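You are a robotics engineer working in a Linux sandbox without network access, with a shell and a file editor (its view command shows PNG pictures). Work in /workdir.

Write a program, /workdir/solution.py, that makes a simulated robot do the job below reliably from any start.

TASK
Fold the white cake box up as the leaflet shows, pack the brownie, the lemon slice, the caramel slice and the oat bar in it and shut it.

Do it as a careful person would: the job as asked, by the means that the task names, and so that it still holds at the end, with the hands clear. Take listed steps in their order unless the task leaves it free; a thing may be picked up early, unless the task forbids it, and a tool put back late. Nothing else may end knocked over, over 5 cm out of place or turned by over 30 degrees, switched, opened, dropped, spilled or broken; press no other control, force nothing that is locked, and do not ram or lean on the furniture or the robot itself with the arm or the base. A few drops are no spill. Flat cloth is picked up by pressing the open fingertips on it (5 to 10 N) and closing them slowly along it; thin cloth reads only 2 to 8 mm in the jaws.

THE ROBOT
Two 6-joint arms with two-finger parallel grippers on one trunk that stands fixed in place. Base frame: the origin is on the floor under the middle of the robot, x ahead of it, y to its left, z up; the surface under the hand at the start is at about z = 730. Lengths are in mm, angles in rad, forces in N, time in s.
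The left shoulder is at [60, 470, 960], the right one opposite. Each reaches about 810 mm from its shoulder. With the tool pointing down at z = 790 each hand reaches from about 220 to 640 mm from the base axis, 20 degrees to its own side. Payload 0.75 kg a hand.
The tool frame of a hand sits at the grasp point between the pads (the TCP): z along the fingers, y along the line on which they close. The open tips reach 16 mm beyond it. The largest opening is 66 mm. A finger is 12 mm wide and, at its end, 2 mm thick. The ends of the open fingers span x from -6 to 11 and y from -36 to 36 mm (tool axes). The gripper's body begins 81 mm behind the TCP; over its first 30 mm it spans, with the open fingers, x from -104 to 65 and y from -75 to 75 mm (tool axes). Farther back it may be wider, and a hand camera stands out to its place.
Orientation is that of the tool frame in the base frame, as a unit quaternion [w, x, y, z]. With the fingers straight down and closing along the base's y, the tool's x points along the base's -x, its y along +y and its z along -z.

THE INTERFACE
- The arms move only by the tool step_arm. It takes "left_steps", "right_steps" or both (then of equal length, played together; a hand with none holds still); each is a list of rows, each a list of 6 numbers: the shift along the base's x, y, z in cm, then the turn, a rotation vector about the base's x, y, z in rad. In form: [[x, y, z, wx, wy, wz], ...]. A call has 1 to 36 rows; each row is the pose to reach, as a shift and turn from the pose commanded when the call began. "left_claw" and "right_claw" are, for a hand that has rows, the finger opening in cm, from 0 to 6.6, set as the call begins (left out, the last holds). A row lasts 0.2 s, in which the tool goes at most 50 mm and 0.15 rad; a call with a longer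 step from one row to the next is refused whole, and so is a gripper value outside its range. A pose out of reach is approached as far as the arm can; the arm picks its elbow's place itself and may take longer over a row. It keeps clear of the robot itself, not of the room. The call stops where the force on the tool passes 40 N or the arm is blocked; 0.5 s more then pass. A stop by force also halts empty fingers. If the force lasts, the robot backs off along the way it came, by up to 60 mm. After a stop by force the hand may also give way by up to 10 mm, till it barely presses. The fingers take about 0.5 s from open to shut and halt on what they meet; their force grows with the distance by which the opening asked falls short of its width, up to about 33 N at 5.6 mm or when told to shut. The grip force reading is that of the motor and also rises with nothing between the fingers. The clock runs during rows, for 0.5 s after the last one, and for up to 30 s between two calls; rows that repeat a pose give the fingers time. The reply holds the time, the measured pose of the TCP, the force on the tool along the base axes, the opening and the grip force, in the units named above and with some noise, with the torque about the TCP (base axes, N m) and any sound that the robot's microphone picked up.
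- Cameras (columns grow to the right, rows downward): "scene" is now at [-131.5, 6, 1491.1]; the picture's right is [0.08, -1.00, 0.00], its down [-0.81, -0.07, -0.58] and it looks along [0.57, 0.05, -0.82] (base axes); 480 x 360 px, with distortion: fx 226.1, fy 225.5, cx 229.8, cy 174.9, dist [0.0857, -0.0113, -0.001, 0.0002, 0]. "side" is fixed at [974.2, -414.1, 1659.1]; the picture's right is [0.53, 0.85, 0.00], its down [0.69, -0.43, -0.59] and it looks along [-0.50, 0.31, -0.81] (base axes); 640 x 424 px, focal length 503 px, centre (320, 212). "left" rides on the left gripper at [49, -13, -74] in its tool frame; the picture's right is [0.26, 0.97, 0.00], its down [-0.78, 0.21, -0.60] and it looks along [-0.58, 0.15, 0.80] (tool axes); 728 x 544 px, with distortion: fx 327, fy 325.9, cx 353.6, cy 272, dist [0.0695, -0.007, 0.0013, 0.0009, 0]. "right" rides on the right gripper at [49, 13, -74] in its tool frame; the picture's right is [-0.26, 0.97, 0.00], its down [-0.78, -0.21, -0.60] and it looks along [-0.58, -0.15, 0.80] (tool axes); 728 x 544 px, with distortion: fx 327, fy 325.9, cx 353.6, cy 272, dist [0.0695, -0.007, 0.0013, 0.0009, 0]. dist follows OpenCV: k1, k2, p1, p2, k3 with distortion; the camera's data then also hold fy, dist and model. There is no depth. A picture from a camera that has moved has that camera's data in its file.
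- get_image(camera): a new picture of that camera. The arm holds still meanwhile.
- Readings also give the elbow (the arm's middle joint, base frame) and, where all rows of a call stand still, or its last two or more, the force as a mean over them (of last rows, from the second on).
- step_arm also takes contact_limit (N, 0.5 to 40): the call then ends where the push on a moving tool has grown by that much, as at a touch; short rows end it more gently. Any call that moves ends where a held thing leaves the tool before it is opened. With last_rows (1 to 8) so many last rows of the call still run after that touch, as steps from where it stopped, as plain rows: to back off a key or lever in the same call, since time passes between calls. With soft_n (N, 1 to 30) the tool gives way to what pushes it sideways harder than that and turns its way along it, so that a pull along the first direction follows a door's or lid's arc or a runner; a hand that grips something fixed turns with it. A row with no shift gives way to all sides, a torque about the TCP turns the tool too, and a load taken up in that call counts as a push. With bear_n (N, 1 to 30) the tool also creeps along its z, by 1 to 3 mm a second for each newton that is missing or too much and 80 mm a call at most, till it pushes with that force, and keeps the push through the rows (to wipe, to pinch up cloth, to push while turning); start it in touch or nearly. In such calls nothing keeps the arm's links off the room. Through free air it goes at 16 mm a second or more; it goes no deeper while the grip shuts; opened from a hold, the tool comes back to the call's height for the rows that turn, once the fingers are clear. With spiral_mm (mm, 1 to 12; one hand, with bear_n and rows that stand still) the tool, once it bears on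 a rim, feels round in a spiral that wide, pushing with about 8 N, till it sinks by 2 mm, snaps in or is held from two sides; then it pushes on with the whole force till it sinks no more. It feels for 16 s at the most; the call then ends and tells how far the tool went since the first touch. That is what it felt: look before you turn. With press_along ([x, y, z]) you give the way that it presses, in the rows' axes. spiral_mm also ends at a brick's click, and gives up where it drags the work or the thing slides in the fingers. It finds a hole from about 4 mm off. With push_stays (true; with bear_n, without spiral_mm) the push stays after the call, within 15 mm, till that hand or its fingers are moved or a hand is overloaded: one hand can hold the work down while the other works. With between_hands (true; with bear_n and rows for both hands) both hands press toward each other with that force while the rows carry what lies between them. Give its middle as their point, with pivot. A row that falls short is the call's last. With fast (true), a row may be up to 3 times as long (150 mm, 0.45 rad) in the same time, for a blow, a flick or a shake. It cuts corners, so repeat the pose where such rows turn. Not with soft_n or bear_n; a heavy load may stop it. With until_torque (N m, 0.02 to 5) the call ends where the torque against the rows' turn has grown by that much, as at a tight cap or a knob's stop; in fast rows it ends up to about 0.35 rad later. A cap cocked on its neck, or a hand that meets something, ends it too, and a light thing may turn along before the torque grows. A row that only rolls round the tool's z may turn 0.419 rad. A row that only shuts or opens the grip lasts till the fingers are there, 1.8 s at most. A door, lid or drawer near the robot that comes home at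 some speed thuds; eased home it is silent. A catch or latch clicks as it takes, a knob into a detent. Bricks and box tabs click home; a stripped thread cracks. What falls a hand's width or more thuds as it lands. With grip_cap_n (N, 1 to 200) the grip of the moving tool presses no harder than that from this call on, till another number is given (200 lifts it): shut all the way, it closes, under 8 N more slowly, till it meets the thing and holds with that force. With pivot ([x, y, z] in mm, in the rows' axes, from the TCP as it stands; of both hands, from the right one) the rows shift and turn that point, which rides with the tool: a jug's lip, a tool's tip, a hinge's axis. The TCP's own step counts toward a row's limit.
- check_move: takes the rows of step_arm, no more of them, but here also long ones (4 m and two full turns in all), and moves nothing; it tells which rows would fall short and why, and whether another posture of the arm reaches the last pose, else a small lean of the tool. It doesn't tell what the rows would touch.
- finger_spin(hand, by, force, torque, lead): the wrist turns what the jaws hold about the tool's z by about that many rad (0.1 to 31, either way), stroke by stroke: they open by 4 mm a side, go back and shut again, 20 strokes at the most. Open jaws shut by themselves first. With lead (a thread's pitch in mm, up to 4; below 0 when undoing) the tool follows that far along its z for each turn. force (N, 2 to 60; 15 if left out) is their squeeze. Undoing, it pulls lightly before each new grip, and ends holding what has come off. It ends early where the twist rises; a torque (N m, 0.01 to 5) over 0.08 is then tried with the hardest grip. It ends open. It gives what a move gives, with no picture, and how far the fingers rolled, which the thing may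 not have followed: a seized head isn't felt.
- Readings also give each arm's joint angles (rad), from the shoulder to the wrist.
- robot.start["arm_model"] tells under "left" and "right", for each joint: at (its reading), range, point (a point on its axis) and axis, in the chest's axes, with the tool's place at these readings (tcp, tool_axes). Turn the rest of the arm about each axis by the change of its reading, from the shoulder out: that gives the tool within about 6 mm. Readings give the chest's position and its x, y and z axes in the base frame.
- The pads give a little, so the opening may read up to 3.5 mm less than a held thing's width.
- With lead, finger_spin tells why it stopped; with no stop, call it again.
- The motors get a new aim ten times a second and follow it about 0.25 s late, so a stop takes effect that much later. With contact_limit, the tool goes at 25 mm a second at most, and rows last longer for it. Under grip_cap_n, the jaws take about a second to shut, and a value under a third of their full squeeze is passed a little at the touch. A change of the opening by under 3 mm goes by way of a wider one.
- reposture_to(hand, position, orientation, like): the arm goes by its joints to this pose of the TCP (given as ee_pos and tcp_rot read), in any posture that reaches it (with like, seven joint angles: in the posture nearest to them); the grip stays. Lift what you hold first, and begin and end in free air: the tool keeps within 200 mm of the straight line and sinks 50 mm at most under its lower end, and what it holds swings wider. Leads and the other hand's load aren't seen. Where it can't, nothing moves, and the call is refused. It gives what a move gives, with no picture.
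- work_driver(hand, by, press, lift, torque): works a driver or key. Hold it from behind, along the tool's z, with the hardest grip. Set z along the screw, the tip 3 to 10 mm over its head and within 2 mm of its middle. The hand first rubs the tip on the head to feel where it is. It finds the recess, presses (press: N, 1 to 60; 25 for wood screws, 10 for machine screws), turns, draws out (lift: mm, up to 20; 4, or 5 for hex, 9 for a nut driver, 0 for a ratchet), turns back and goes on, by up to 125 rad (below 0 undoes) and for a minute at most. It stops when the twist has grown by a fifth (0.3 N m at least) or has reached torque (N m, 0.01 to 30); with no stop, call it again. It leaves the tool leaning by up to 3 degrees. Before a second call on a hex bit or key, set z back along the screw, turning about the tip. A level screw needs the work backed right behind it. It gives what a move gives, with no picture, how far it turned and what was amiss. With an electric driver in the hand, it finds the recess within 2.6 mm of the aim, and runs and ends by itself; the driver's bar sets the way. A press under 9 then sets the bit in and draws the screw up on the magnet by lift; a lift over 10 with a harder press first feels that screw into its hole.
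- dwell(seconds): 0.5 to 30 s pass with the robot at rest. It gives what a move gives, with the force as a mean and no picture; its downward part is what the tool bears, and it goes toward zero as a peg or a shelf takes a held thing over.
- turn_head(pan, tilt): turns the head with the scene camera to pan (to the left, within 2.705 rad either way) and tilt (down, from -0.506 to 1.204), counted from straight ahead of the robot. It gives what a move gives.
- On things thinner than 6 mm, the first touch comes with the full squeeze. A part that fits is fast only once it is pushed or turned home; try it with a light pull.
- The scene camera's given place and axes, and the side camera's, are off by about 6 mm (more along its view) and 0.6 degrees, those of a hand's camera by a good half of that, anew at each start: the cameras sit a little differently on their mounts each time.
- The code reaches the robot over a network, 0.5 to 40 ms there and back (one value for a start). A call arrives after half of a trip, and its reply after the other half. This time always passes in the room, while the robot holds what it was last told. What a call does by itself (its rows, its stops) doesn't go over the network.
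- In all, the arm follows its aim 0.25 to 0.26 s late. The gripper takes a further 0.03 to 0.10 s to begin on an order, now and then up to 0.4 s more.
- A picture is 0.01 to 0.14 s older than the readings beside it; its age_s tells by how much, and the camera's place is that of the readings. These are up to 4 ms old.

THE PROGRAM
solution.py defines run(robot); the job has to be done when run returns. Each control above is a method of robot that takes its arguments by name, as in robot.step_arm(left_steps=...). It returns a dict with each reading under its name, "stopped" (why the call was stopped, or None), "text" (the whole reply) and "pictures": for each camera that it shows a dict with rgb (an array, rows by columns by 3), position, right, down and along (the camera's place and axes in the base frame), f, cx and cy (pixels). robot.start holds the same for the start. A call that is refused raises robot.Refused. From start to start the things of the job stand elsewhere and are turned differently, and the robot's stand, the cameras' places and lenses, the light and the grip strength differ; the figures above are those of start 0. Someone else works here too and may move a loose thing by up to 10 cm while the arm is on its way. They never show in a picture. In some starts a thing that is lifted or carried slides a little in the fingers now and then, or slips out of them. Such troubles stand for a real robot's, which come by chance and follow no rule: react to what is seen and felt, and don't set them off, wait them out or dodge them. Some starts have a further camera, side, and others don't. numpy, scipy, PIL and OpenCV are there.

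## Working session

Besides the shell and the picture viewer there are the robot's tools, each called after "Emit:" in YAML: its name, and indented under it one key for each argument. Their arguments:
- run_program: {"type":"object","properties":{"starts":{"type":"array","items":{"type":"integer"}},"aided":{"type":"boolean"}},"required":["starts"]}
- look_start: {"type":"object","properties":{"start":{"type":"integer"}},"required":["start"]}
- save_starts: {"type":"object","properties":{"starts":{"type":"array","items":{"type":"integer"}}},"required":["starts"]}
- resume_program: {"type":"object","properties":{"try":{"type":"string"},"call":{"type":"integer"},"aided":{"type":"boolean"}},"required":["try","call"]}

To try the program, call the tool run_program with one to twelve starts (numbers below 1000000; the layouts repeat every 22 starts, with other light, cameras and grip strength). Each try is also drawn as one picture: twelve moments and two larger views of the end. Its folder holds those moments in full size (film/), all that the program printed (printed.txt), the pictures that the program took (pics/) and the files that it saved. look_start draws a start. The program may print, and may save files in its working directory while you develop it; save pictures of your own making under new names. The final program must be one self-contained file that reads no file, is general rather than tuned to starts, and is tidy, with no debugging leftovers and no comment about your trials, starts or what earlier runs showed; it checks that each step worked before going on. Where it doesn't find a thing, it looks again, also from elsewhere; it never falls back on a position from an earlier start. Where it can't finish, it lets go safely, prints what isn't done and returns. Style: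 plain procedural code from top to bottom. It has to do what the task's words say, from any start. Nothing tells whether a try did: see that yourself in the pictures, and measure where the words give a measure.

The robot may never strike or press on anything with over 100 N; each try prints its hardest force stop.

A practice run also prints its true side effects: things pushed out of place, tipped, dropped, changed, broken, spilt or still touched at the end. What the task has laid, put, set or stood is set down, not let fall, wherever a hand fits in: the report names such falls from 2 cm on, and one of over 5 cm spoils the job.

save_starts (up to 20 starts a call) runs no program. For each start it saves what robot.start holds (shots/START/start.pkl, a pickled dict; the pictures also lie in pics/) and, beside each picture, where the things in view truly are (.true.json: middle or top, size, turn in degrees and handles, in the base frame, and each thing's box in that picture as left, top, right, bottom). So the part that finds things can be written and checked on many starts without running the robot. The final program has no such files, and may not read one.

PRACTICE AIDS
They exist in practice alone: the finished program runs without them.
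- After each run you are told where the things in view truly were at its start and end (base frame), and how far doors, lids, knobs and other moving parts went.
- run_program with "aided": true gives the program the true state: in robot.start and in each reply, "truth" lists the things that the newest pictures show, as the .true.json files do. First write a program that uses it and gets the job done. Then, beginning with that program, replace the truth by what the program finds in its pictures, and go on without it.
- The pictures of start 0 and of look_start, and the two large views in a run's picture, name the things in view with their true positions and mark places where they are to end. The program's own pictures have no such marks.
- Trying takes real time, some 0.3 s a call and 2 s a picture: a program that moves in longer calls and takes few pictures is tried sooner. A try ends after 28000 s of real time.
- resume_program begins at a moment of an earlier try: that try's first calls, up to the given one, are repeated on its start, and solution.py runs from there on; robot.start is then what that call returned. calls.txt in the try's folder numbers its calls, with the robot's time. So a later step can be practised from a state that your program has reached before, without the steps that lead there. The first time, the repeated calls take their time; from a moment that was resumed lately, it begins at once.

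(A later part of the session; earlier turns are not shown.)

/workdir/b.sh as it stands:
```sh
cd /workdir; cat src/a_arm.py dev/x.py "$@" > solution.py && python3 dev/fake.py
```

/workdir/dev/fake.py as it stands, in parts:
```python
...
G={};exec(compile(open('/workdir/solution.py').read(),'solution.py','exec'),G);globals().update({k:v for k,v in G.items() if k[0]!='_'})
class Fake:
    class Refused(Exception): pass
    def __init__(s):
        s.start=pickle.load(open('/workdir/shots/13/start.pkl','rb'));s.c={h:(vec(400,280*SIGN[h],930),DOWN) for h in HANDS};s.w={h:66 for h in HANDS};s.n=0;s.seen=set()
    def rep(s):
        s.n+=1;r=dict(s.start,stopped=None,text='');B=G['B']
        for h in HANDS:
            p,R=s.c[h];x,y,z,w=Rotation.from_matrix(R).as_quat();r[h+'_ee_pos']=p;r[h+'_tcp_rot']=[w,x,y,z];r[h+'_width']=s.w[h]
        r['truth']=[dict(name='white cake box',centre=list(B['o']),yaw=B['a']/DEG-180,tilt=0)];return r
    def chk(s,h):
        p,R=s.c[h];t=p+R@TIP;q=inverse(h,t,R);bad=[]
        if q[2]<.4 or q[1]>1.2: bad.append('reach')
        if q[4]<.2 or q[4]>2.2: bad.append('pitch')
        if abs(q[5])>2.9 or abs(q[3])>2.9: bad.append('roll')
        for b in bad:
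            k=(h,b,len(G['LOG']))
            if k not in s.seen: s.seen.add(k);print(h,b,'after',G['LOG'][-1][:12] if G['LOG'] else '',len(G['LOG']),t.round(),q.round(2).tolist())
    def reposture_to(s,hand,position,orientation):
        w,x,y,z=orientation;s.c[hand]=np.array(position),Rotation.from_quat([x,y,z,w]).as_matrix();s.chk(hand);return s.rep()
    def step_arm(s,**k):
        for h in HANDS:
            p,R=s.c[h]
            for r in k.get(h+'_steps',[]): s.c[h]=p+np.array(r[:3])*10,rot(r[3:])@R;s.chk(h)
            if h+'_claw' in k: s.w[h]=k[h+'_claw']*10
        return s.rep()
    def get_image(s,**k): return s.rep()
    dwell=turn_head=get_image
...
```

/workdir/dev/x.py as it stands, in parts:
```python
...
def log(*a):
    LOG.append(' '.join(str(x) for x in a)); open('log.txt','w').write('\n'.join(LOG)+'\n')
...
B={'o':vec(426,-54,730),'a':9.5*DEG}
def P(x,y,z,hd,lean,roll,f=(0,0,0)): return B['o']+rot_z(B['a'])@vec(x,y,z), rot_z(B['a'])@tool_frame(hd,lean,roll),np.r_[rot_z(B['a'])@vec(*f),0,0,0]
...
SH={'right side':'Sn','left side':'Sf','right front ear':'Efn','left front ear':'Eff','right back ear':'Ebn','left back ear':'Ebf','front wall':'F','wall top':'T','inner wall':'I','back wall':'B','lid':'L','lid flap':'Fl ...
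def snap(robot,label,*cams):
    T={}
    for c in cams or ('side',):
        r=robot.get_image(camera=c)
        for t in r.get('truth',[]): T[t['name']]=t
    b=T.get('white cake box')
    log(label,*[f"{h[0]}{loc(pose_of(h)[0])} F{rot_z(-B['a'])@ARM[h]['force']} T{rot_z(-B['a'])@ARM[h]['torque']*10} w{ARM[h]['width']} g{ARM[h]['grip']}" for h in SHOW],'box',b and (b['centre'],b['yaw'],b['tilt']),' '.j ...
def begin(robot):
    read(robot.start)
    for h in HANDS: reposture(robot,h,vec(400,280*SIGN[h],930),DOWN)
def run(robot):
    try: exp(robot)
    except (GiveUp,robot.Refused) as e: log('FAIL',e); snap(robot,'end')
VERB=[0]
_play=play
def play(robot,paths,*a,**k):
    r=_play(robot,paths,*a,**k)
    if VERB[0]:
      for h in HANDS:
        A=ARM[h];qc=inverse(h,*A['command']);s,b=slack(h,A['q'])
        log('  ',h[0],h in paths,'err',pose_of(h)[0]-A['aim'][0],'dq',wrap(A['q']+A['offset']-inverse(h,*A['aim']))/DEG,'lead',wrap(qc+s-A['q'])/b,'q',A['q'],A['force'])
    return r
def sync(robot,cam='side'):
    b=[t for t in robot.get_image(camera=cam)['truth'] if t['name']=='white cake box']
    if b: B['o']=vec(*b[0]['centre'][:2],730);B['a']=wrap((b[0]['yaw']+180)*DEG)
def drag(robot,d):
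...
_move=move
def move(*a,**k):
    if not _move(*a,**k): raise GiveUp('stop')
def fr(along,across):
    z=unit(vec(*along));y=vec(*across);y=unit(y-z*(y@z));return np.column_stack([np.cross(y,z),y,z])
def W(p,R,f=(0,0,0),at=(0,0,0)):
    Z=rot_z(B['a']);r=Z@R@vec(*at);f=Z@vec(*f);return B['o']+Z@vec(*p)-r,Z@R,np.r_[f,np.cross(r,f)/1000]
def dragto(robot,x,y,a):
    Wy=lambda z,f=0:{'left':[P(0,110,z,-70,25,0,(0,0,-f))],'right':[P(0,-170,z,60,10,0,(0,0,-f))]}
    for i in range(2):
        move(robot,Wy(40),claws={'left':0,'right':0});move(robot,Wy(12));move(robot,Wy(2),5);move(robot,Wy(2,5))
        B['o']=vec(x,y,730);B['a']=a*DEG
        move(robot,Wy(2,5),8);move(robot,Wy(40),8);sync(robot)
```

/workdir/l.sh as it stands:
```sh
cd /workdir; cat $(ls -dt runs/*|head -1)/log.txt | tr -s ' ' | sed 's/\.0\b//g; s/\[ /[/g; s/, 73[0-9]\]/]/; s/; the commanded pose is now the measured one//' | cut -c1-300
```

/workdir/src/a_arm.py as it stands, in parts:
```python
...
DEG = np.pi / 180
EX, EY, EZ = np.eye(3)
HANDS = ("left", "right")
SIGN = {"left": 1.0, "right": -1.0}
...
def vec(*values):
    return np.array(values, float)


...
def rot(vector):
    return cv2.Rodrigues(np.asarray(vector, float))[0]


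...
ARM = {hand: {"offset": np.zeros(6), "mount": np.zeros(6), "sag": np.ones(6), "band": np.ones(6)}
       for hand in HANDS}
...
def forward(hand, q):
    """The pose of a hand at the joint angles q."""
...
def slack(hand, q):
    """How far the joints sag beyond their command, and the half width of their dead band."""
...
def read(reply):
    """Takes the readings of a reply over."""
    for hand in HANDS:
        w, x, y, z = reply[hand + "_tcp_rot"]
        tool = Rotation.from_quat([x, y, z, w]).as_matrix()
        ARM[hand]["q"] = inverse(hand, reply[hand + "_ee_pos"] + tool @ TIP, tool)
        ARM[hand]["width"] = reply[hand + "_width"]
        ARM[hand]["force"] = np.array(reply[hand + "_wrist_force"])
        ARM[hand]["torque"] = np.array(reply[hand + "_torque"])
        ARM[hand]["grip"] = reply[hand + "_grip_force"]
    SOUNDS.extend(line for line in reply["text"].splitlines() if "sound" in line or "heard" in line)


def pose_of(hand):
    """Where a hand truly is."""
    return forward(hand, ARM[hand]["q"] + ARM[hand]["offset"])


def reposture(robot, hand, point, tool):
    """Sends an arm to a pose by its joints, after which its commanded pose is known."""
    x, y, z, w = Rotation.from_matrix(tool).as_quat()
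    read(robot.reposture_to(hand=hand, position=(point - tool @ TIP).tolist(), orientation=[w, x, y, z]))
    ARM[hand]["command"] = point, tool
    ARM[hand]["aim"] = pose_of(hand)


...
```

Emit:
run_program:
  starts: [13]
  aided: true

```text
start 13: the program ran to its end; ended at 185 s after 74 calls; force stops 0; side effects: none; picture: runs/031_start13/film.png
truly, at the start (base frame, mm): white cake box middle [426.0, -54.0, 731.0], turned -171.0 degrees; brownie middle [276.0, 260.0, 746.0], turned -93.0 degrees; white cake box inside top [426.0, -56.0, 733.0], turned -171.0 degrees; lemon slice middle [348.0, 259.0, 744.0], turned -98.0 degrees; caramel slice middle [420.0, 253.0, 745.0], turned -100.0 degrees; oat bar middle [491.0, 239.0, 745.0], turned -94.0 degrees; chimney biscuit middle [468.0, 478.0, 766.0], turned -90.0 degrees; white cake box right front ear middle [282.0, 36.0, 731.0], turned to -0.0 degrees (shut 90.0, open 0.0); white cake box right side middle [300.0, -75.0, 731.0], turned to 0.0 degrees (shut 90.0, open 0.0); forked tree biscuit middle [516.0, 478.0, 776.0], turned -90.0 degrees; forked tree biscuit middle [564.0, 478.0, 776.0], turned -90.0 degrees; white cake box front wall middle [407.0, 57.0, 731.0], turned to -0.0 degrees (shut 90.0, open 0.0); white cake box wall top middle [402.0, 85.0, 731.0], turned to -0.0 degrees (shut 90.0, open 0.0); snowman biscuit middle [516.0, 563.0, 775.0], turned -90.0 degrees; white cake box right back ear middle [319.0, -185.0, 731.0], turned to 0.0 degrees (shut 90.0, open 0.0); fence biscuit middle [468.0, 563.0, 760.0], turned -90.0 degrees
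truly, at the end (base frame, mm): white cake box middle [403.0, -87.0, 732.0], turned 176.0 degrees; brownie middle [276.0, 260.0, 746.0], turned -93.0 degrees; white cake box inside top [402.0, -89.0, 733.0], turned 176.0 degrees; lemon slice middle [348.0, 259.0, 744.0], turned -98.0 degrees; caramel slice middle [420.0, 253.0, 745.0], turned -100.0 degrees; oat bar middle [491.0, 239.0, 745.0], turned -94.0 degrees; white cake box left side middle [508.0, -95.0, 757.0], turned to 80.0 degrees (shut 90.0, open 0.0); white cake box left back ear middle [500.0, -206.0, 757.0], turned to -1.2 degrees (shut 90.0, open 0.0); white cake box inner wall middle [415.0, 82.0, 732.0], turned to -0.1 degrees (shut 90.0, open 0.0); white cake box wall top middle [413.0, 54.0, 732.0], turned to 0.1 degrees (shut 90.0, open 0.0); white cake box front wall middle [411.0, 25.0, 732.0], turned to 0.6 degrees (shut 90.0, open 0.0); white cake box back wall middle [394.0, -199.0, 732.0], turned to -0.2 degrees (shut 90.0, open 0.0); white cake box right front ear middle [298.0, 34.0, 754.0], turned to -0.0 degrees (shut 90.0, open 0.0); white cake box left front ear middle [517.0, 17.0, 757.0], turned to -0.3 degrees (shut 90.0, open 0.0); small steel tray middle [383.0, 252.0, 735.0], turned -96.0 degrees; white cake box left lid wing middle [502.0, -318.0, 732.0], turned to 1.1 degrees (shut 90.0, open 0.0)
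truly, parts that move: white cake box right front ear turns from 90 (shut) to 0 (open) degrees: -0 at the start, -0 to -0 on the way, -0 at the end; white cake box right side turns from 90 (shut) to 0 (open) degrees: 0 at the start, 0 to 124.7 on the way, 64.6 at the end; white cake box front wall turns from 90 (shut) to 0 (open) degrees: -0 at the start, -0 to 0.6 on the way, 0.6 at the end; white cake box wall top turns from 90 (shut) to 0 (open) degrees: -0 at the start, -0 to 0.4 on the way, 0.1 at the end; white cake box right back ear turns from 90 (shut) to 0 (open) degrees: 0 at the start, 0 to 0.1 on the way, 0.1 at the end; white cake box inner wall turns from 90 (shut) to 0 (open) degrees: -0 at the start, -0.1 to -0 on the way, -0.1 at the end; white cake box right lid wing turns from 90 (shut) to 0 (open) degrees: 0 at the start, 0 to 0.3 on the way, 0.3 at the end; white cake box lid turns from 90 (shut) to 0 (open) degrees: 0 at the start, 0 to 0.1 on the way, -0 at the end
```

```bash
cd /workdir && ./l.sh
```

```text
top r[-115.1 -49.7 22.9] F[-8.4 -5.9 27.3] T[-0.7 -3.1 -0.2] w52.4 g8.5 box ([405, -94], -179, 0) Sn=54
rel r[-125.4 -50.4 8.9] F[3.9 5.8 -4.4] T[-0.5 0.7 0.8] w66 g0 box ([409, -93], -180, 0) Sn=23
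top r[-105.5 -49.8 20. ] F[-9.1 -4.7 26.5] T[-0.2 -1.4 -0.7] w44.6 g8.9 box ([409, -92], -180, 0) Sn=84
rel r[-121.1 -48.7 10.3] F[3.3 5.1 -3.6] T[0. 0.4 0.2] w66 g0.1 box ([413, -91], -180, 0) Sn=39
clamp r[-101.5 -49.9 3. ] F[-3.8 -4.1 23.2] T[-2.6 -1.3 -0.8] w11.9 g2.3 box ([416, -89], -180, 0) Sn=78 F=1
clamp r[-100.2 -50.5 8.1] F[3.9 5.4 -4.7] T[0.3 -1.5 1.3] w1.7 g24.9 box ([415, -89], -180, 1) Sn=88 F=1
bent r[-96.3 -45.7 10.5] F[-8.5 -5.1 10.6] T[-3.3 -16.7 -3.4] w2.9 g25 box ([419, -85], -180, 2) Sn=125
rel r[-102.2 -50. 72.3] F[-0.1 -1.6 -4. ] T[0.5 -0.1 0.5] w66 g0.1 box ([413, -89], -180, 0) Sn=65
top r[112.3 -51. 21.1] F[-0.4 -0.9 2. ] T[-0.3 -0.2 -0.3] w48.1 g0.1 box ([408, -90], 179, 0) Sf=18 Wf=1 stopped in row 23 (right hand): the held thing left the tool[]
rel r[129.3 -46.6 20.4] F[-13. -8.3 2.6] T[-0.6 -0.7 -0.6] w65.9 g0 box ([406, -90], 179, 0) Sf=18 Wf=1
top r[104.8 -54.3 19.7] F[1.7 0.7 17.5] T[-0.4 3.9 -0.1] w43.4 g6.3 box ([396, -91], 177, 0) Sf=66 Wf=1
rel r[124.8 -47.2 19.3] F[-11.9 -8.5 1.2] T[-0.7 -0.3 -0.3] w65.8 g0.1 box ([395, -91], 177, 0) Sf=31 Wf=1
clamp r[102.7 -55.9 4.8] F[3.1 1.8 6.6] T[0.7 1.3 0.4] w36.9 g9.6 box ([378, -94], 176, 0) Sf=37 Wf=1
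clamp r[103.1 -44.3 17.9] F[-7.3 -6.1 1.2] T[0.5 0.8 -0.4] w3.7 g12 box ([396, -85], 176, 0) Sf=83 Wf=1
bent r[99.4 -44.7 15.7] F[1.2 1.2 1.9] T[-0.1 2.5 -0.4] w2.1 g25.3 box ([406, -86], 176, 1) Sf=132 Ebf=-1 B=1 Wf=1
rel r[107.2 -44.1 83. ] F[0.6 -0.5 -4. ] T[0.3 -0.6 -0.7] w65.7 g0.1 box ([403, -87], 176, 0) Sf=80 Ebf=-1 F=1 Wf=1
```

```bash
cd /workdir && python3 - <<'EOF'
s=open('src/a_arm.py').read()
s=s.replace('''            for hand in HANDS:
                ARM[hand]["command"] = forward(hand, ARM[hand]["q"])
                ARM[hand]["aim"] = pose_of(hand)
''','''            for hand in HANDS:
                ARM[hand]["command"] = forward(hand, ARM[hand]["q"] - 0.6 * slack(hand, ARM[hand]["q"])[0])
                ARM[hand]["aim"] = pose_of(hand)
                ARM[hand]["unsure"] = True
''')
s=s.replace('''    ARM[hand]["command"] = point, tool
''','''    ARM[hand]["command"] = point, tool
    ARM[hand]["unsure"] = False
''')
open('src/a_arm.py','w').write(s)
s=open('dev/x.py').read()
s=s.replace('''    b=[t for t in robot.get_image(camera=cam)['truth'] if t['name']=='white cake box']
''','''    T=robot.get_image(camera=cam)['truth'];b=[t for t in T if t['name']=='white cake box']
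    for t in T:
        if t['name'][15:] in SH: A[SH[t['name'][15:]]]=t['now']*DEG
''')
s+='''A={v:0 for v in SH.values()}
def fix(robot):
    for h in HANDS:
        if ARM[h]['unsure']:
            aim=ARM[h]['aim'];reposture(robot,h,*ARM[h]['command']);move(robot,{h:[aim]})
def F2(tx,ty,across): return fr((np.tan(tx*DEG),np.tan(ty*DEG),-1),across)
'''
s=s.replace("A=ARM[h];qc","A=ARM[h];qc")
open('dev/x.py','w').write(s)
s=open('dev/fake.py').read()
s=s.replace('''        for h in HANDS:
            p,R=s.c[h]
            for r in k.get(h+'_steps',[]): s.c[h]=p+np.array(r[:3])*10,rot(r[3:])@R;s.chk(h)
            if h+'_claw' in k: s.w[h]=k[h+'_claw']*10
''','''        c0=dict(s.c)
        for h in HANDS:
            if h+'_claw' in k: s.w[h]=k[h+'_claw']*10
        for i in range(max(len(k.get(h+'_steps',[])) for h in HANDS)):
            for h in HANDS:
                if h+'_steps' in k: r=k[h+'_steps'][i];p,R=c0[h];s.c[h]=p+np.array(r[:3])*10,rot(r[3:])@R;s.chk(h)
            a,b=[BODY@s.c[h][1].T+s.c[h][0] for h in HANDS];d=cKDTree(a).query(b)[0].min();low=min(a[:,2].min(),b[:,2].min())-730
            kk=('gap',len(G['LOG']),int(d/10),low<8)
            if (d<30 or low<8) and kk not in s.seen: s.seen.add(kk);print('gap',round(d),'low',round(low),'after',G['LOG'][-1][:12] if G['LOG'] else '',len(G['LOG']),'call',s.n)
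''')
s=s.replace('class Fake:','''from scipy.spatial import cKDTree
def blk(*r): return np.stack(np.meshgrid(*[np.linspace(a,b,2+int((b-a)/22)) for a,b in r]),-1).reshape(-1,3)
BODY=np.vstack([blk((-20,20),(-75,75),(-111,-81)),blk((-104,0),(-25,25),(-135,-81)),blk((0,68),(-32,32),(-111,-66)),blk((-35,35),(-35,35),(-230,-111))])
class Fake:''')
open('dev/fake.py','w').write(s)
EOF
cat > dev/m.py <<'EOF'
def crease(robot,h,key,hinge,out,L,across,tmax=45,tend=50,cap=10,press=18,hold=20):
    out=vec(*out,0);s=np.sign(out@vec(*across))
    def Q(t,d,w,F=0,z=0,share=1):
        R=fr(out*np.sin(t*DEG)-EZ*np.cos(t*DEG),across)
        p=W(vec(*hinge,2.8+z)-out*d,R,(0,0,-F),(0,-s*w/2,0));p[2][3:]*=share;return p
    move(robot,{h:[Q(-2.5,10,66,0,70)]},claws={h:66})
    for cyc in range(5):
        fix(robot);sync(robot,h);a0=max(0,A[key]);log(key,round(a0/DEG))
        last=a0>37*DEG or cyc==4
        d=5 if last else 61-L*np.cos(a0)
        move(robot,{h:[Q(-2.5,d,66,0,8)]})
        move(robot,{h:[Q(-2.5,d,66),Q(-2.5,d,66,press/2,share=0),Q(-2.5,d,66,press,share=.3)]},3)
        if last: break
        rel=lambda t:np.arcsin(min(.8,(L*np.sin(a0)+d*np.sin(t*DEG))/L))
        w=lambda t:d*np.cos(t*DEG)+L*np.cos(rel(t))
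        _move(robot,{h:[Q(-2.5,d,61,press,share=.5)]*4+[Q(t,d,w(t),press) for t in np.arange(0,tmax+1,2.5)]},4,claws={h:w(tmax)-8},grip_cap_n=cap)
        snap(robot,'top',h)
        move(robot,{h:[Q(tmax,d,w(tmax),0,3),Q(tmax,d,66,0,3),Q(-2.5,d,66,0,30)]},30,claws={h:66})
    _move(robot,{h:[Q(0,d,w,press) for w in (55,44,33,22,11,5,5,5)]},30,claws={h:0},grip_cap_n=12)
    snap(robot,'clamp',h)
    _move(robot,{h:[Q(0,1.4,2.8,0,4)]*3},claws={h:0},grip_cap_n=200)
    C=lambda t:W(vec(*hinge,1.4)+5.4*(EZ*np.cos(t*DEG)-out*np.sin(t*DEG)),fr(out*np.sin(t*DEG)-EZ*np.cos(t*DEG),across))
    _move(robot,{h:[C(t) for t in np.arange(0,tend+1,5)]})
    snap(robot,'bent',h)
    if hold: robot.dwell(seconds=hold)
    _move(robot,{h:[C(t) for t in np.arange(tend,-1,-5)]})
    move(robot,{h:[Q(0,0,0,0,4)]*2+[Q(0,0,0,0,70)]},claws={h:66})
    snap(robot,'rel',h);fix(robot)
def sides(robot):
    h='right';SHOW[:]=[h]
    move(robot,{'left':[P(0,200,100,-90,30,0)]})
    crease(robot,h,'Sn',(-101.6,-50),(-1,0),51.2,(-1,0,0))
    crease(robot,h,'Sf',(101.6,-50),(1,0),51.2,(-1,0,0))
def ears(robot):
    SHOW[:]=HANDS
    for s in (1,-1):
        sync(robot)
        def E(h,x,y,z=30):
            e=SIGN[h];lean={'left':45 if s>0 else 25,'right':35}[h]
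            return W((s*(101.6+x),e*(83+y),z),F2(0,-e*lean,(e,0,0)))
        l,r=HANDS
        move(robot,{l:[E(l,0,-30,80)],r:[E(r,0,-30,80),E(r,30,28,80)]},claws={l:50,r:0})
        move(robot,{l:[E(l,0,-30,25)],r:[E(r,30,28)]},12)
        move(robot,{l:[E(l,0,-30,25)]*3},claws={l:0},grip_cap_n=200)
        snap(robot,'hold')
        for h in (r,l):
            if h==l:
                move(robot,{l:[E(l,0,-30,25),E(l,0,-10,70),E(l,30,28,70)]},15,claws={l:20})
                move(robot,{l:[E(l,30,28,70),E(l,30,28)]},15,claws={l:0})
            _move(robot,{h:[E(h,-20,28),E(h,-32,15)]},8)
            snap(robot,'in')
            _move(robot,{h:[E(h,-20,15),E(h,-7,15),E(h,-7,0),E(h,-7,-10),E(h,-7,-20),E(h,-7,-33)]},15,claws={h:52})
            snap(robot,'round')
            _move(robot,{h:[E(h,-3,-35)]*3},15,claws={h:0})
            snap(robot,'pinch')
        move(robot,{h:[E(h,-15,-35),E(h,-15,-10,70),E(h,-15,-10,90)] for h in HANDS},15,claws={l:52,r:52})
        snap(robot,'rel');fix(robot)
EOF
cat > dev/e8.py <<'EOF'
def exp(robot):
    begin(robot);dragto(robot,395,-100,0);sides(robot);ears(robot)
EOF
sed -i 's#dev/x.py#dev/x.py dev/m.py#' b.sh; ./b.sh dev/e8.py
```

```text
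gap 25 low 118 after rel l[ 94.3  32 call 113
gap 15 low 116 after rel l[ 94.3  32 call 113
gap 23 low 62 after in l[-102.8  34 call 119
gap 14 low 63 after in l[-102.8  34 call 119
gap 10 low 60 after round l[-102 35 call 121
gap 12 low 60 after pinch l[-102 36 call 123
gap 25 low 60 after pinch l[-102 36 call 123
gap 26 low 60 after in l[-63.1   37 call 127
gap 17 low 60 after in l[-63.1   37 call 127
gap 9 low 60 after in l[-63.1   37 call 127
gap 3 low 60 after round l[-92. 38 call 129
gap 1 low 63 after pinch l[-99. 39 call 131
gap 19 low 77 after pinch l[-99. 39 call 131
dry ok 133 []
```

```bash
cd /workdir && sed -i "s/45 if s>0 else 25,'right':35/45 if s>0 else 35,'right':45/; s/E(l,0,-30,/E(l,0,-20,/g; s/E(r,0,-30,80),//" dev/m.py && ./b.sh dev/e8.py
```

```text
dry ok 133 []
```

Emit:
run_program:
  starts: [13]
  aided: true

```text
start 13: the program ran to its end; ended at 173 s after 98 calls; force stops 0; side effects: none; picture: runs/032_start13/film.png
truly, at the start (base frame, mm): white cake box middle [426.0, -54.0, 731.0], turned -171.0 degrees; brownie middle [276.0, 260.0, 746.0], turned -93.0 degrees; white cake box inside top [426.0, -56.0, 733.0], turned -171.0 degrees; lemon slice middle [348.0, 259.0, 744.0], turned -98.0 degrees; caramel slice middle [420.0, 253.0, 745.0], turned -100.0 degrees; oat bar middle [491.0, 239.0, 745.0], turned -94.0 degrees; chimney biscuit middle [468.0, 478.0, 766.0], turned -90.0 degrees; white cake box right front ear middle [282.0, 36.0, 731.0], turned to -0.0 degrees (shut 90.0, open 0.0); white cake box right side middle [300.0, -75.0, 731.0], turned to 0.0 degrees (shut 90.0, open 0.0); forked tree biscuit middle [516.0, 478.0, 776.0], turned -90.0 degrees; forked tree biscuit middle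 [564.0, 478.0, 776.0], turned -90.0 degrees; white cake box front wall middle [407.0, 57.0, 731.0], turned to -0.0 degrees (shut 90.0, open 0.0); white cake box wall top middle [402.0, 85.0, 731.0], turned to -0.0 degrees (shut 90.0, open 0.0); snowman biscuit middle [516.0, 563.0, 775.0], turned -90.0 degrees; white cake box right back ear middle [319.0, -185.0, 731.0], turned to 0.0 degrees (shut 90.0, open 0.0); fence biscuit middle [468.0, 563.0, 760.0], turned -90.0 degrees
truly, at the end (base frame, mm): white cake box middle [378.0, -91.0, 732.0], turned 177.0 degrees; brownie middle [276.0, 260.0, 746.0], turned -93.0 degrees; white cake box inside top [378.0, -93.0, 733.0], turned 177.0 degrees; lemon slice middle [348.0, 259.0, 744.0], turned -98.0 degrees; caramel slice middle [420.0, 253.0, 745.0], turned -100.0 degrees; oat bar middle [491.0, 239.0, 745.0], turned -94.0 degrees; white cake box right back ear middle [264.0, -196.0, 756.0], turned to -0.4 degrees (shut 90.0, open 0.0); white cake box right side middle [271.0, -85.0, 757.0], turned to 77.1 degrees (shut 90.0, open 0.0); white cake box right lid wing middle [248.0, -307.0, 732.0], turned to 0.8 degrees (shut 90.0, open 0.0); white cake box front wall middle [385.0, 21.0, 732.0], turned to 0.6 degrees (shut 90.0, open 0.0); white cake box wall top middle [386.0, 50.0, 732.0], turned to 0.2 degrees (shut 90.0, open 0.0); white cake box back wall middle [371.0, -203.0, 732.0], turned to -0.1 degrees (shut 90.0, open 0.0); white cake box inner wall middle [388.0, 78.0, 732.0], turned to -0.1 degrees (shut 90.0, open 0.0); white cake box lid middle [365.0, -310.0, 731.0], turned to 0.0 degrees (shut 90.0, open 0.0); white cake box left front ear middle [463.0, -13.0, 764.0], turned to 89.6 degrees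 (shut 90.0, open 0.0); white cake box left back ear middle [455.0, -173.0, 764.0], turned to 103.1 degrees (shut 90.0, open 0.0)
truly, parts that move: white cake box right front ear turns from 90 (shut) to 0 (open) degrees: -0 at the start, -0.4 to -0 on the way, -0.3 at the end; white cake box right side turns from 90 (shut) to 0 (open) degrees: 0 at the start, 0 to 131.5 on the way, 77.1 at the end; white cake box front wall turns from 90 (shut) to 0 (open) degrees: -0 at the start, -0 to 0.9 on the way, 0.6 at the end; white cake box wall top turns from 90 (shut) to 0 (open) degrees: -0 at the start, -0 to 0.5 on the way, 0.2 at the end; white cake box right back ear turns from 90 (shut) to 0 (open) degrees: 0 at the start, -0.4 to 0.1 on the way, -0.4 at the end; white cake box inner wall turns from 90 (shut) to 0 (open) degrees: -0 at the start, -0.1 to -0 on the way, -0.1 at the end; white cake box right lid wing turns from 90 (shut) to 0 (open) degrees: 0 at the start, 0 to 0.8 on the way, 0.8 at the end; white cake box lid turns from 90 (shut) to 0 (open) degrees: 0 at the start, 0 to 0.1 on the way, 0 at the end
```

```bash
cd /workdir && ./l.sh
```

```text
Sn 0
top r[-113.7 -51.2 22.8] F[-8.8 -7.4 27.5] T[-1.2 -3.8 -0.5] w53.5 g7.5 box ([401, -94], -179, 0) Sn=54
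Sn 22
top r[-106.4 -49.7 20.3] F[-6.8 -3.8 25.5] T[-1.1 -1.7 -0.9] w45.6 g7.4 box ([404, -92], -179, 0) Sn=83
Sn 40
clamp r[-105.4 -50. 3.1] F[-6.6 -5. 25.7] T[-2.6 -1.3 -0.9] w20.7 g0.1 box ([408, -89], -179, 0) Sn=70 F=1
bent r[-94.8 -45.6 10.8] F[-8.4 -4.8 11.3] T[-3.9 -18.2 -2.5] w4.2 g25 box ([412, -84], -179, 2) Sn=128
rel r[-101.8 -49.9 72.1] F[-0.3 -1.2 -3.8] T[0.1 -0.9 1. ] w65.8 g0 box ([405, -88], -179, 0) Sn=78
Sf 1
top r[113.8 -51.3 21.8] F[4.6 2.6 16.7] T[0.7 3.1 0.5] w50 g4.1 box ([403, -88], 180, 0) Sf=50 Wf=1
Sf 20
top r[108.3 -52.1 19.8] F[2.7 1.5 21.1] T[0. 3.5 0.4] w43.9 g0.1 box ([392, -91], 179, 0) Sf=68 Wf=1
Sf 33
top r[100.5 -51.3 15.9] F[3.5 1.4 20.7] T[-0.3 2.6 0.2] w34 g0 box ([387, -93], 179, 0) Sf=99 Wf=1
Sf 48
clamp r[96.9 -54. 2.8] F[-0.1 -0.6 15.8] T[0.4 2.2 -0.4] w16.5 g4 box ([376, -96], 178, 0) Sf=71 Wf=1
bent r[98.2 -47. 8.8] F[2.9 3.1 6.9] T[-3.1 13. -2.6] w2.5 g25.2 box ([383, -91], 179, 1) Sf=131 Wf=1
rel r[101.8 -49.6 70.7] F[0.1 -0.4 -4.8] T[0.8 -0.2 0.6] w65.9 g0.1 box ([385, -96], 179, 0) Sf=79 F=1 Wf=1
hold l[101.3 62.5 26.2] F[-8.3 6. 2.3] T[-0.2 -0. 0.9] w2 g24.8 r[132.5 -111.1 29.5] F[-6.2 -2.9 2.9] T[-0. 0.9 0.6] w0 g19.4 box ([386, -96], 179, 0) Sf=90 F=1 Wf=1
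in l[99. 60.6 26.1] F[-8.1 5.5 4.5] T[-1.3 0.3 -1.2] w2.3 g24.7 r[72.6 -101.9 28.8] F[6.9 0.7 -5.1] T[-0. 0.8 0.4] w0 g19.3 box ([381, -93], 177, 0) Sf=90 Ebf=61 F=1 Wf=1
round l[102.4 63.8 26.2] F[-6.1 4.1 3.3] T[-0.2 1. -0.8] w2 g24.4 r[93.2 -50.4 30. ] F[-6.6 -4.2 2.9] T[-0.4 -0.3 2. ] w52.3 g0.2 box ([386, -93], 179, 0) Sf=89 Ebf=138 F=1 Wf=1
pinch l[102.8 64. 26.2] F[-6.5 5.6 2.5] T[-0. 0.6 -0.8] w2 g25 r[98.4 -48.1 29.6] F[-7.6 -3.5 3.9] T[-1.1 -1.3 0.2] w7 g24.9 box ([386, -92], 178, 0) Sf=89 Ebf=172 F=1 Wf=1
in l[76.3 104.7 30.3] F[8.5 -4.4 -4.5] T[0.3 -0.4 -1.4] w0.1 g19.7 r[94. -42.4 29.8] F[-3.3 -2.5 3.1] T[1.7 1.2 2.9] w7 g24.5 box ([380, -89], 179, 0) Sf=89 Eff=68 Ebf=172 F=1 Wf=1
round l[95.4 52.3 29.6] F[-11.3 9. 3.4] T[-0.4 -0.6 -0.2] w52.4 g0.1 r[96.2 -43.7 29.5] F[-3.8 -1.5 2.6] T[1.2 0.8 1.1] w7 g24.8 box ([384, -87], 178, 0) Sn=77 Sf=89 Eff=144 Ebf=172 F=1 Wf=1
pinch l[98.2 48.9 29.3] F[-10.7 10.5 3.2] T[-1. -0.2 -1.2] w7.6 g25.1 r[96.7 -44.8 29.6] F[-1.8 -1.9 1.7] T[1.4 1. 1.3] w7 g25 box ([384, -88], 178, 0) Sn=77 Sf=89 Eff=172 Ebf=172 F=1 Wf=1
rel l[87. 73.9 90. ] F[5.1 -3.4 -4. ] T[-0.7 -0.7 0.4] w52.3 g0.1 r[84.3 -73.6 89.1] F[3.5 1.6 -4. ] T[-0.4 -0. 0.1] w51.5 g0.1 box ([378, -91], 177, 0) Sf=74 Eff=90 Ebf=103 F=1 Wf=1
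FAIL stop
end l[-102.4 64.5 34.2] F[-2.6 3.7 3.2] T[0.5 0.7 0. ] w50.3 g0.1 r[-130.9 -111.4 50.5] F[-2.5 -1.9 3.8] T[-1.5 0.1 -0.2] w0.4 g19.8 box ([378, -91], 177, 0) Sn=77 Eff=90 F=1 Wn=1 None["right hand out of reach, approached as far as the arm can: row 4 (row 4: the arm would meet the robot's body; shor
```

```bash
cd /workdir && python3 - <<'EOF'
s=open('dev/m.py').read()
s=s.replace('''            snap(robot,'pinch')
''','''            snap(robot,'pinch')
        B['o']=vec(430 if s>0 else 400,-100,730);B['a']=0
        _move(robot,{h:[E(h,-3,-35)] for h in HANDS},10)
''').replace("            snap(robot,'in')\n","").replace("            snap(robot,'round')\n","")
s+='''def front(robot):
    l,r=HANDS;SHOW[:]=[l];sync(robot)
    H=lambda z,f=0:P(20,-30,z,70,30,-90,(0,0,-f))
    def G(y,z,t,f=(0,0,0),side=1,w=66,tx=0,x=0): return W((x,y,z),F2(tx,t,(0,1,0)),f,(0,side*w/2,0))
    move(robot,{r:[H(100)],l:[G(200,100,-10)]},claws={l:66,r:0})
    move(robot,{r:[H(12)],l:[G(200,10,-10)]})
    move(robot,{r:[H(2.8),H(2.8,18)],l:[G(200,0,-10),G(200,0,-10,(0,0,-3))]},4)
    move(robot,{l:[G(193.3,0,-10,(0,-2,-3)),G(193.3,0,-10,(0,-8,-2))]},3)
    snap(robot,'edge',l)
    def arc(a):
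        u=vec(0,np.cos(a*DEG),np.sin(a*DEG));n=vec(0,-u[2],u[1])
        p=vec(0,86.6,0)+u*np.interp(a,(0,15,40,70),(106.7,105,104,85))-n*np.interp(a,(0,70),(0,2))
        return G(p[1],p[2],np.interp(a,(0,50),(-10,-35)),-u*np.interp(a,(25,50),(8,0))+n*min(2.5,a/4))
    _move(robot,{l:[arc(a) for a in range(0,31,2)]},5)
    snap(robot,'a30',l)
    _move(robot,{l:[arc(a) for a in range(35,91,5)]},10)
    snap(robot,'a90')
    move(robot,{l:[G(110,100,-35),G(140,125,-35),G(220,110,-35)]},15)
    snap(robot,'rel')
    def roll(F,phi,t,tx,c=3):
        d=lambda a:vec(np.cos(a*DEG),np.sin(a*DEG))
        p=vec(86.6,1.4)+51.2*d(F)+6.7*d(F+phi)+32*d(F+2*phi)+c*d(F+2*phi-90)
        return G(*p,t,side=-1,w=50,tx=tx,x=tx*.8)
    move(robot,{l:[roll(40,5,-35,0,15)]},claws={l:50})
    _move(robot,{l:[roll(F,10,-35,0) for F in (50,60,70,80,90)]+[roll(90,phi,np.interp(phi,(10,55),(-35,-18)),np.interp(phi,(10,55),(0,25))) for phi in range(15,56,5)]},8)
    snap(robot,'phi55')
    _move(robot,{l:[roll(90,phi,np.interp(phi,(55,70),(-18,-3)),30) for phi in (60,65,70)]},5)
    snap(robot,'phi70')
    _move(robot,{l:[G(83.2,z,0,w=0,tx=30,x=24) for z in (28,25,22,21,21,21)]},claws={l:0},grip_cap_n=200)
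    snap(robot,'shut')
    move(robot,{l:[G(83.2,z,0,w=0,tx=30,x=24) for z in (21,21,90)],r:[H(2.8),H(5),H(100)]},claws={l:40})
    snap(robot,'rel','side',l,r)
'''
open('dev/m.py','w').write(s)
s=open('src/a_arm.py').read()
s=s.replace('''if "sound" in line or "heard" in line''','''if "sound" in line or "heard" in line or "click" in line''')
open('src/a_arm.py','w').write(s)
EOF
cat > dev/e8.py <<'EOF'
def exp(robot):
    begin(robot);B['o']=vec(385,-96,730);B['a']=0;ears(robot);front(robot)
EOF
./b.sh dev/e8.py; grep -n dwell -A6 runs/032_start13/calls.txt | tail -7
```

```text
left reach after pinch l[106. 3 [527. -54. 775.] [-0.68, 1.23, 0.6, -0.78, 0.89, 1.24]
gap 26 low 35 after phi70 l[27.  14 call 55
gap 17 low 50 after shut l[26.6  15 call 57
gap 21 low 65 after shut l[26.6  15 call 57
dry ok 61 []
70:70 142.8 s dwell
71-71 145.5 s step_arm
72-72 147.0 s step_arm
73-73 147.0 s get_image
74-74 147.0 s get_image
75-75 149.5 s step_arm
76-76 151.1 s step_arm
```

```bash
cd /workdir && sed -i "s/vec(430 if s>0 else 400,-100,730)/vec(415 if s>0 else 400,-70,730)/; s/P(20,-30,z,70,30/P(20,-40,z,70,35/" dev/m.py && ./b.sh dev/e8.py
```

```text
dry ok 61 []
```

Emit:
resume_program:
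  try: "032_start13"
  call: 73
  aided: true

```text
start 13: the program ran to its end; ended at 230 s after 61 calls; force stops 0; side effects: bake box inner is still touched; picture: runs/033_start13/film.png
truly, at the start (base frame, mm): white cake box middle [426.0, -54.0, 731.0], turned -171.0 degrees; brownie middle [276.0, 260.0, 746.0], turned -93.0 degrees; white cake box inside top [426.0, -56.0, 733.0], turned -171.0 degrees; lemon slice middle [348.0, 259.0, 744.0], turned -98.0 degrees; caramel slice middle [420.0, 253.0, 745.0], turned -100.0 degrees; oat bar middle [491.0, 239.0, 745.0], turned -94.0 degrees; chimney biscuit middle [468.0, 478.0, 766.0], turned -90.0 degrees; white cake box right front ear middle [282.0, 36.0, 731.0], turned to -0.0 degrees (shut 90.0, open 0.0); white cake box right side middle [300.0, -75.0, 731.0], turned to 0.0 degrees (shut 90.0, open 0.0); forked tree biscuit middle [516.0, 478.0, 776.0], turned -90.0 degrees; forked tree biscuit middle [564.0, 478.0, 776.0], turned -90.0 degrees; white cake box front wall middle [407.0, 57.0, 731.0], turned to -0.0 degrees (shut 90.0, open 0.0); white cake box wall top middle [402.0, 85.0, 731.0], turned to -0.0 degrees (shut 90.0, open 0.0); snowman biscuit middle [516.0, 563.0, 775.0], turned -90.0 degrees; white cake box right back ear middle [319.0, -185.0, 731.0], turned to 0.0 degrees (shut 90.0, open 0.0); fence biscuit middle [468.0, 563.0, 760.0], turned -90.0 degrees
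truly, at the end (base frame, mm): white cake box middle [399.0, -112.0, 735.0], turned 179.0 degrees; brownie middle [276.0, 260.0, 746.0], turned -93.0 degrees; white cake box inside top [399.0, -113.0, 737.0], turned 179.0 degrees; lemon slice middle [348.0, 259.0, 744.0], turned -98.0 degrees; caramel slice middle [420.0, 253.0, 745.0], turned -100.0 degrees; oat bar middle [491.0, 239.0, 745.0], turned -94.0 degrees; white cake box inner wall middle [403.0, 20.0, 808.0], turned to 1.6 degrees (shut 90.0, open 0.0); white cake box wall top middle [402.0, 6.0, 784.0], turned to 1.6 degrees (shut 90.0, open 0.0); white cake box front wall middle [402.0, -11.0, 760.0], turned to 53.4 degrees (shut 90.0, open 0.0); white cake box left front ear middle [481.0, -34.0, 770.0], turned to 94.9 degrees (shut 90.0, open 0.0); white cake box left side middle [507.0, -115.0, 760.0], turned to 76.1 degrees (shut 90.0, open 0.0); white cake box left back ear middle [478.0, -192.0, 764.0], turned to 102.7 degrees (shut 90.0, open 0.0); white cake box right back ear middle [317.0, -188.0, 764.0], turned to 102.8 degrees (shut 90.0, open 0.0); white cake box right side middle [292.0, -110.0, 760.0], turned to 75.9 degrees (shut 90.0, open 0.0); white cake box back wall middle [397.0, -224.0, 732.0], turned to 1.7 degrees (shut 90.0, open 0.0); white cake box lid middle [394.0, -331.0, 731.0], turned to 0.6 degrees (shut 90.0, open 0.0)
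truly, parts that move: white cake box right front ear turns from 90 (shut) to 0 (open) degrees: -0 at the start, -0.4 to 172 on the way, 92.7 at the end; white cake box right side turns from 90 (shut) to 0 (open) degrees: 0 at the start, 0 to 131.5 on the way, 75.9 at the end; white cake box front wall turns from 90 (shut) to 0 (open) degrees: -0 at the start, -0 to 90.8 on the way, 53.4 at the end; white cake box wall top turns from 90 (shut) to 0 (open) degrees: -0 at the start, -4.6 to 13.1 on the way, 1.6 at the end; white cake box right back ear turns from 90 (shut) to 0 (open) degrees: 0 at the start, -0.4 to 172 on the way, 102.8 at the end; white cake box inner wall turns from 90 (shut) to 0 (open) degrees: -0 at the start, -4.4 to 11.9 on the way, 1.6 at the end; white cake box right lid wing turns from 90 (shut) to 0 (open) degrees: 0 at the start, 0 to 0.9 on the way, 0.8 at the end; white cake box lid turns from 90 (shut) to 0 (open) degrees: 0 at the start, 0 to 0.6 on the way, 0.6 at the end
```

```bash
cd /workdir && ./l.sh
```

```text
hold l[101.9 63.5 23.7] F[5.9 -4.6 0.3] T[-0.2 0.2 1.3] w1.8 g25.5 r[132.9 -111.5 29.5] F[-5.4 -2.5 2.8] T[-0.1 1.1 0.4] w0 g19.6 box ([386, -95], 179, 0) Sf=90 F=1 Wf=1
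pinch l[100.1 63.2 24. ] F[3.9 -2.1 -0.9] T[-0.2 0.7 -0.1] w1.9 g25 r[96.3 -46.2 30.1] F[-7.9 -3.2 3.8] T[-0.5 -0.8 0.3] w7.7 g25.4 box ([384, -95], 179, 0) Sf=90 Ebf=172 F=1 Wf=1
pinch l[98.8 49.8 29.1] F[-3.2 4.8 2.9] T[2.1 0.7 -3.4] w7.2 g24.5 r[97.6 -46.7 29.8] F[-3.8 -3.2 3.4] T[0.9 0.5 2.7] w7.7 g25.4 box ([385, -95], 179, 0) Sf=89 Eff=172 Ebf=172 F=1 Wf=1
rel l[87.6 74.2 89.6] F[2.8 -2.4 -4.1] T[-0.4 -1. 0.1] w51.7 g0 r[84.2 -74.1 88.2] F[0.3 0.7 -4.1] T[0. -1. -0.5] w51.7 g0.1 box ([413, -70], -180, 0) Sf=76 Eff=96 Ebf=103 F=1 Wf=1
hold l[-100.6 62.8 25.1] F[-2.8 6.5 2.4] T[0.7 -0.3 -1.1] w2.2 g25.3 r[-130.9 -111.1 29.9] F[-2.7 -2.5 3.1] T[-1.6 0.2 -0.2] w0 g19.3 box ([415, -71], 180, 0) Sn=89 Eff=95 Wn=1
pinch l[-100.3 62. 25.1] F[-0.9 2.5 3.1] T[1.1 -0.5 1. ] w2.3 g24.8 r[-96.6 -50.4 30.1] F[4.1 1.9 0.9] T[1.9 0.3 -0.1] w6.8 g25.3 box ([416, -70], -179, 0) Sn=89 Eff=95 Ebn=172 Ebf=103 Wn=1
pinch l[-97.7 47.2 29.1] F[-0.4 1.8 2.8] T[1.2 0.9 0.8] w7.1 g25.1 r[-97.1 -50.7 29.7] F[4.5 0.6 -0.4] T[1.2 0.4 -1.3] w6.8 g24.9 box ([415, -71], -179, 0) Sn=90 Efn=172 Eff=95 Ebn=172 Ebf=103 Wn=1
rel l[-84.9 71.7 92.8] F[1.9 -3.4 -4.2] T[-0.3 -0.6 -0.1] w51.8 g0 r[-87.3 -74.7 90.1] F[2. 1.6 -3.6] T[-0.6 0.5 0.2] w52.6 g0.1 box ([403, -70], -180, 0) Sn=76 Efn=93 Eff=95 Ebn=103 Ebf=103 Wn=1
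edge l[-0.3 160.9 5.2] F[-7.8 17.7 6.5] T[3.7 -2.1 -1. ] w66.1 g1.3 box ([403, -70], -180, 0) Sn=76 Sf=76 Efn=93 Eff=95 Ebn=103 Ebf=103
a30 l[-1.1 140.8 67.5] F[8.8 -3.1 -3.3] T[1.7 0.5 -0.7] w66.1 g1.1 box ([404, -70], -180, 0) Sn=76 Sf=76 Efn=93 Eff=95 Ebn=103 Ebf=103 F=22 T=13 I=12
a90 l[0.8 60.2 105.2] F[-7.3 8.6 1.2] T[-0.1 -1.4 0. ] w66.1 g0.6 box ([404, -70], -180, 0) Sn=76 Sf=76 Efn=93 Eff=95 Ebn=103 Ebf=103 F=86 T=7 I=6
rel l[1.6 193.3 129.5] F[6.7 -4.3 -2.7] T[-0.2 -0.2 -0.2] w65.5 g0.1 box ([404, -70], -180, 0) Sn=76 Sf=76 Efn=93 Eff=95 Ebn=103 Ebf=103 F=40 T=1 I=1
phi55 l[24.5 78.6 39.8] F[-5.3 9.1 2.4] T[-0.4 -0.4 -0.7] w49.6 g0.8 box ([405, -70], 180, 0) Sn=76 Sf=76 Efn=93 Eff=95 Ebn=103 Ebf=103 F=69 T=1 I=1
phi70 l[28.7 85.9 31.7] F[-4.5 8.9 3.8] T[-0.9 1.4 -0.7] w49.7 g0.1 box ([405, -70], 180, 0) Sn=76 Sf=76 Efn=93 Eff=95 Ebn=103 Ebf=103 F=69 T=3 I=3
shut l[30.2 86. 35. ] F[-8.6 15.7 18.5] T[1.1 23.3 -3.1] w1.7 g25.3 box ([405, -70], 180, 0) Sn=76 Sf=76 Efn=93 Eff=95 Ebn=103 Ebf=103 F=91 T=-5 I=-4
rel l[24.4 83.1 90.8] F[0.7 1.9 -3.6] T[-0.8 -0.6 -0.2] w40.1 g0.1 box ([399, -112], 179, 2) Sn=76 Sf=76 Efn=93 Eff=95 Ebn=103 Ebf=103 F=53 T=2 I=2 B=2
```

```bash
cd /workdir && python3 - <<'EOF'
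s=open('dev/m.py').read()
s=s.replace('''    move(robot,{l:[roll(40,5,-35,0,15)]},claws={l:50})
    _move(robot,{l:[roll(F,10,-35,0) for F in (50,60,70,80,90)]''','''    move(robot,{l:[G(195,120,-35,side=-1,w=50),G(195,55,-35,side=-1,w=50)]},claws={l:50})
    _move(robot,{l:[roll(F,(F-40)/5,-35,0) for F in (40,50,60,70,80,90)]''')
open('dev/m.py','w').write(s)
EOF
cat > dev/e8.py <<'EOF'
def exp(robot):
    begin(robot);B['o']=vec(403,-70,730);B['a']=0;front(robot)
EOF
./b.sh dev/e8.py; tail -28 runs/033_start13/calls.txt | head -10
```

```text
dry ok 25 []
107 196.4 s step_arm
108 196.4 s get_image
109 197.4 s step_arm
110 199.4 s step_arm
111 199.4 s get_image
112 199.4 s get_image
113 204.4 s step_arm
114 205.8 s step_arm
115 207.1 s step_arm
116 208.4 s step_arm
```

Emit:
resume_program:
  try: "033_start13"
  call: 111
  aided: true

```text
start 13: the program ran to its end; ended at 233 s after 25 calls; force stops 0; side effects: none; picture: runs/034_start13/film.png
truly, at the start (base frame, mm): white cake box middle [426.0, -54.0, 731.0], turned -171.0 degrees; brownie middle [276.0, 260.0, 746.0], turned -93.0 degrees; white cake box inside top [426.0, -56.0, 733.0], turned -171.0 degrees; lemon slice middle [348.0, 259.0, 744.0], turned -98.0 degrees; caramel slice middle [420.0, 253.0, 745.0], turned -100.0 degrees; oat bar middle [491.0, 239.0, 745.0], turned -94.0 degrees; chimney biscuit middle [468.0, 478.0, 766.0], turned -90.0 degrees; white cake box right front ear middle [282.0, 36.0, 731.0], turned to -0.0 degrees (shut 90.0, open 0.0); white cake box right side middle [300.0, -75.0, 731.0], turned to 0.0 degrees (shut 90.0, open 0.0); forked tree biscuit middle [516.0, 478.0, 776.0], turned -90.0 degrees; forked tree biscuit middle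 [564.0, 478.0, 776.0], turned -90.0 degrees; white cake box front wall middle [407.0, 57.0, 731.0], turned to -0.0 degrees (shut 90.0, open 0.0); white cake box wall top middle [402.0, 85.0, 731.0], turned to -0.0 degrees (shut 90.0, open 0.0); snowman biscuit middle [516.0, 563.0, 775.0], turned -90.0 degrees; white cake box right back ear middle [319.0, -185.0, 731.0], turned to 0.0 degrees (shut 90.0, open 0.0); fence biscuit middle [468.0, 563.0, 760.0], turned -90.0 degrees
truly, at the end (base frame, mm): white cake box middle [412.0, -77.0, 731.0], turned 179.0 degrees; brownie middle [276.0, 260.0, 746.0], turned -93.0 degrees; white cake box inside top [412.0, -79.0, 733.0], turned 179.0 degrees; lemon slice middle [348.0, 259.0, 744.0], turned -98.0 degrees; caramel slice middle [420.0, 253.0, 745.0], turned -100.0 degrees; oat bar middle [491.0, 239.0, 745.0], turned -94.0 degrees; white cake box inner wall middle [415.0, 36.0, 803.0], turned to 1.5 degrees (shut 90.0, open 0.0); white cake box wall top middle [415.0, 41.0, 775.0], turned to 47.8 degrees (shut 90.0, open 0.0); white cake box front wall middle [414.0, 26.0, 751.0], turned to 51.1 degrees (shut 90.0, open 0.0); white cake box left front ear middle [491.0, 2.0, 762.0], turned to 95.6 degrees (shut 90.0, open 0.0); white cake box left back ear middle [489.0, -156.0, 762.0], turned to 102.7 degrees (shut 90.0, open 0.0); white cake box right back ear middle [331.0, -152.0, 762.0], turned to 103.0 degrees (shut 90.0, open 0.0); white cake box left side middle [518.0, -79.0, 757.0], turned to 79.5 degrees (shut 90.0, open 0.0); white cake box back wall middle [409.0, -189.0, 731.0], turned to -0.0 degrees (shut 90.0, open 0.0); white cake box right side middle [305.0, -74.0, 757.0], turned to 78.5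 degrees (shut 90.0, open 0.0); white cake box lid middle [407.0, -296.0, 731.0], turned to 0.0 degrees (shut 90.0, open 0.0)
truly, parts that move: white cake box right front ear turns from 90 (shut) to 0 (open) degrees: -0 at the start, -0.3 to 172 on the way, 93.1 at the end; white cake box right side turns from 90 (shut) to 0 (open) degrees: 0 at the start, 0 to 90 on the way, 78.5 at the end; white cake box front wall turns from 90 (shut) to 0 (open) degrees: -0 at the start, -0 to 102.9 on the way, 51.1 at the end; white cake box wall top turns from 90 (shut) to 0 (open) degrees: -0 at the start, -0 to 68.3 on the way, 47.8 at the end; white cake box right back ear turns from 90 (shut) to 0 (open) degrees: 0 at the start, -0.4 to 172 on the way, 103 at the end; white cake box left side turns from 90 (shut) to 0 (open) degrees: 79.1 at the start, 72.1 to 89.7 on the way, 79.5 at the end; white cake box left back ear turns from 90 (shut) to 0 (open) degrees: -0.4 at the start, -0.4 to 172 on the way, 102.7 at the end; white cake box inner wall turns from 90 (shut) to 0 (open) degrees: -0.1 at the start, -0.1 to 13.2 on the way, 1.5 at the end
```

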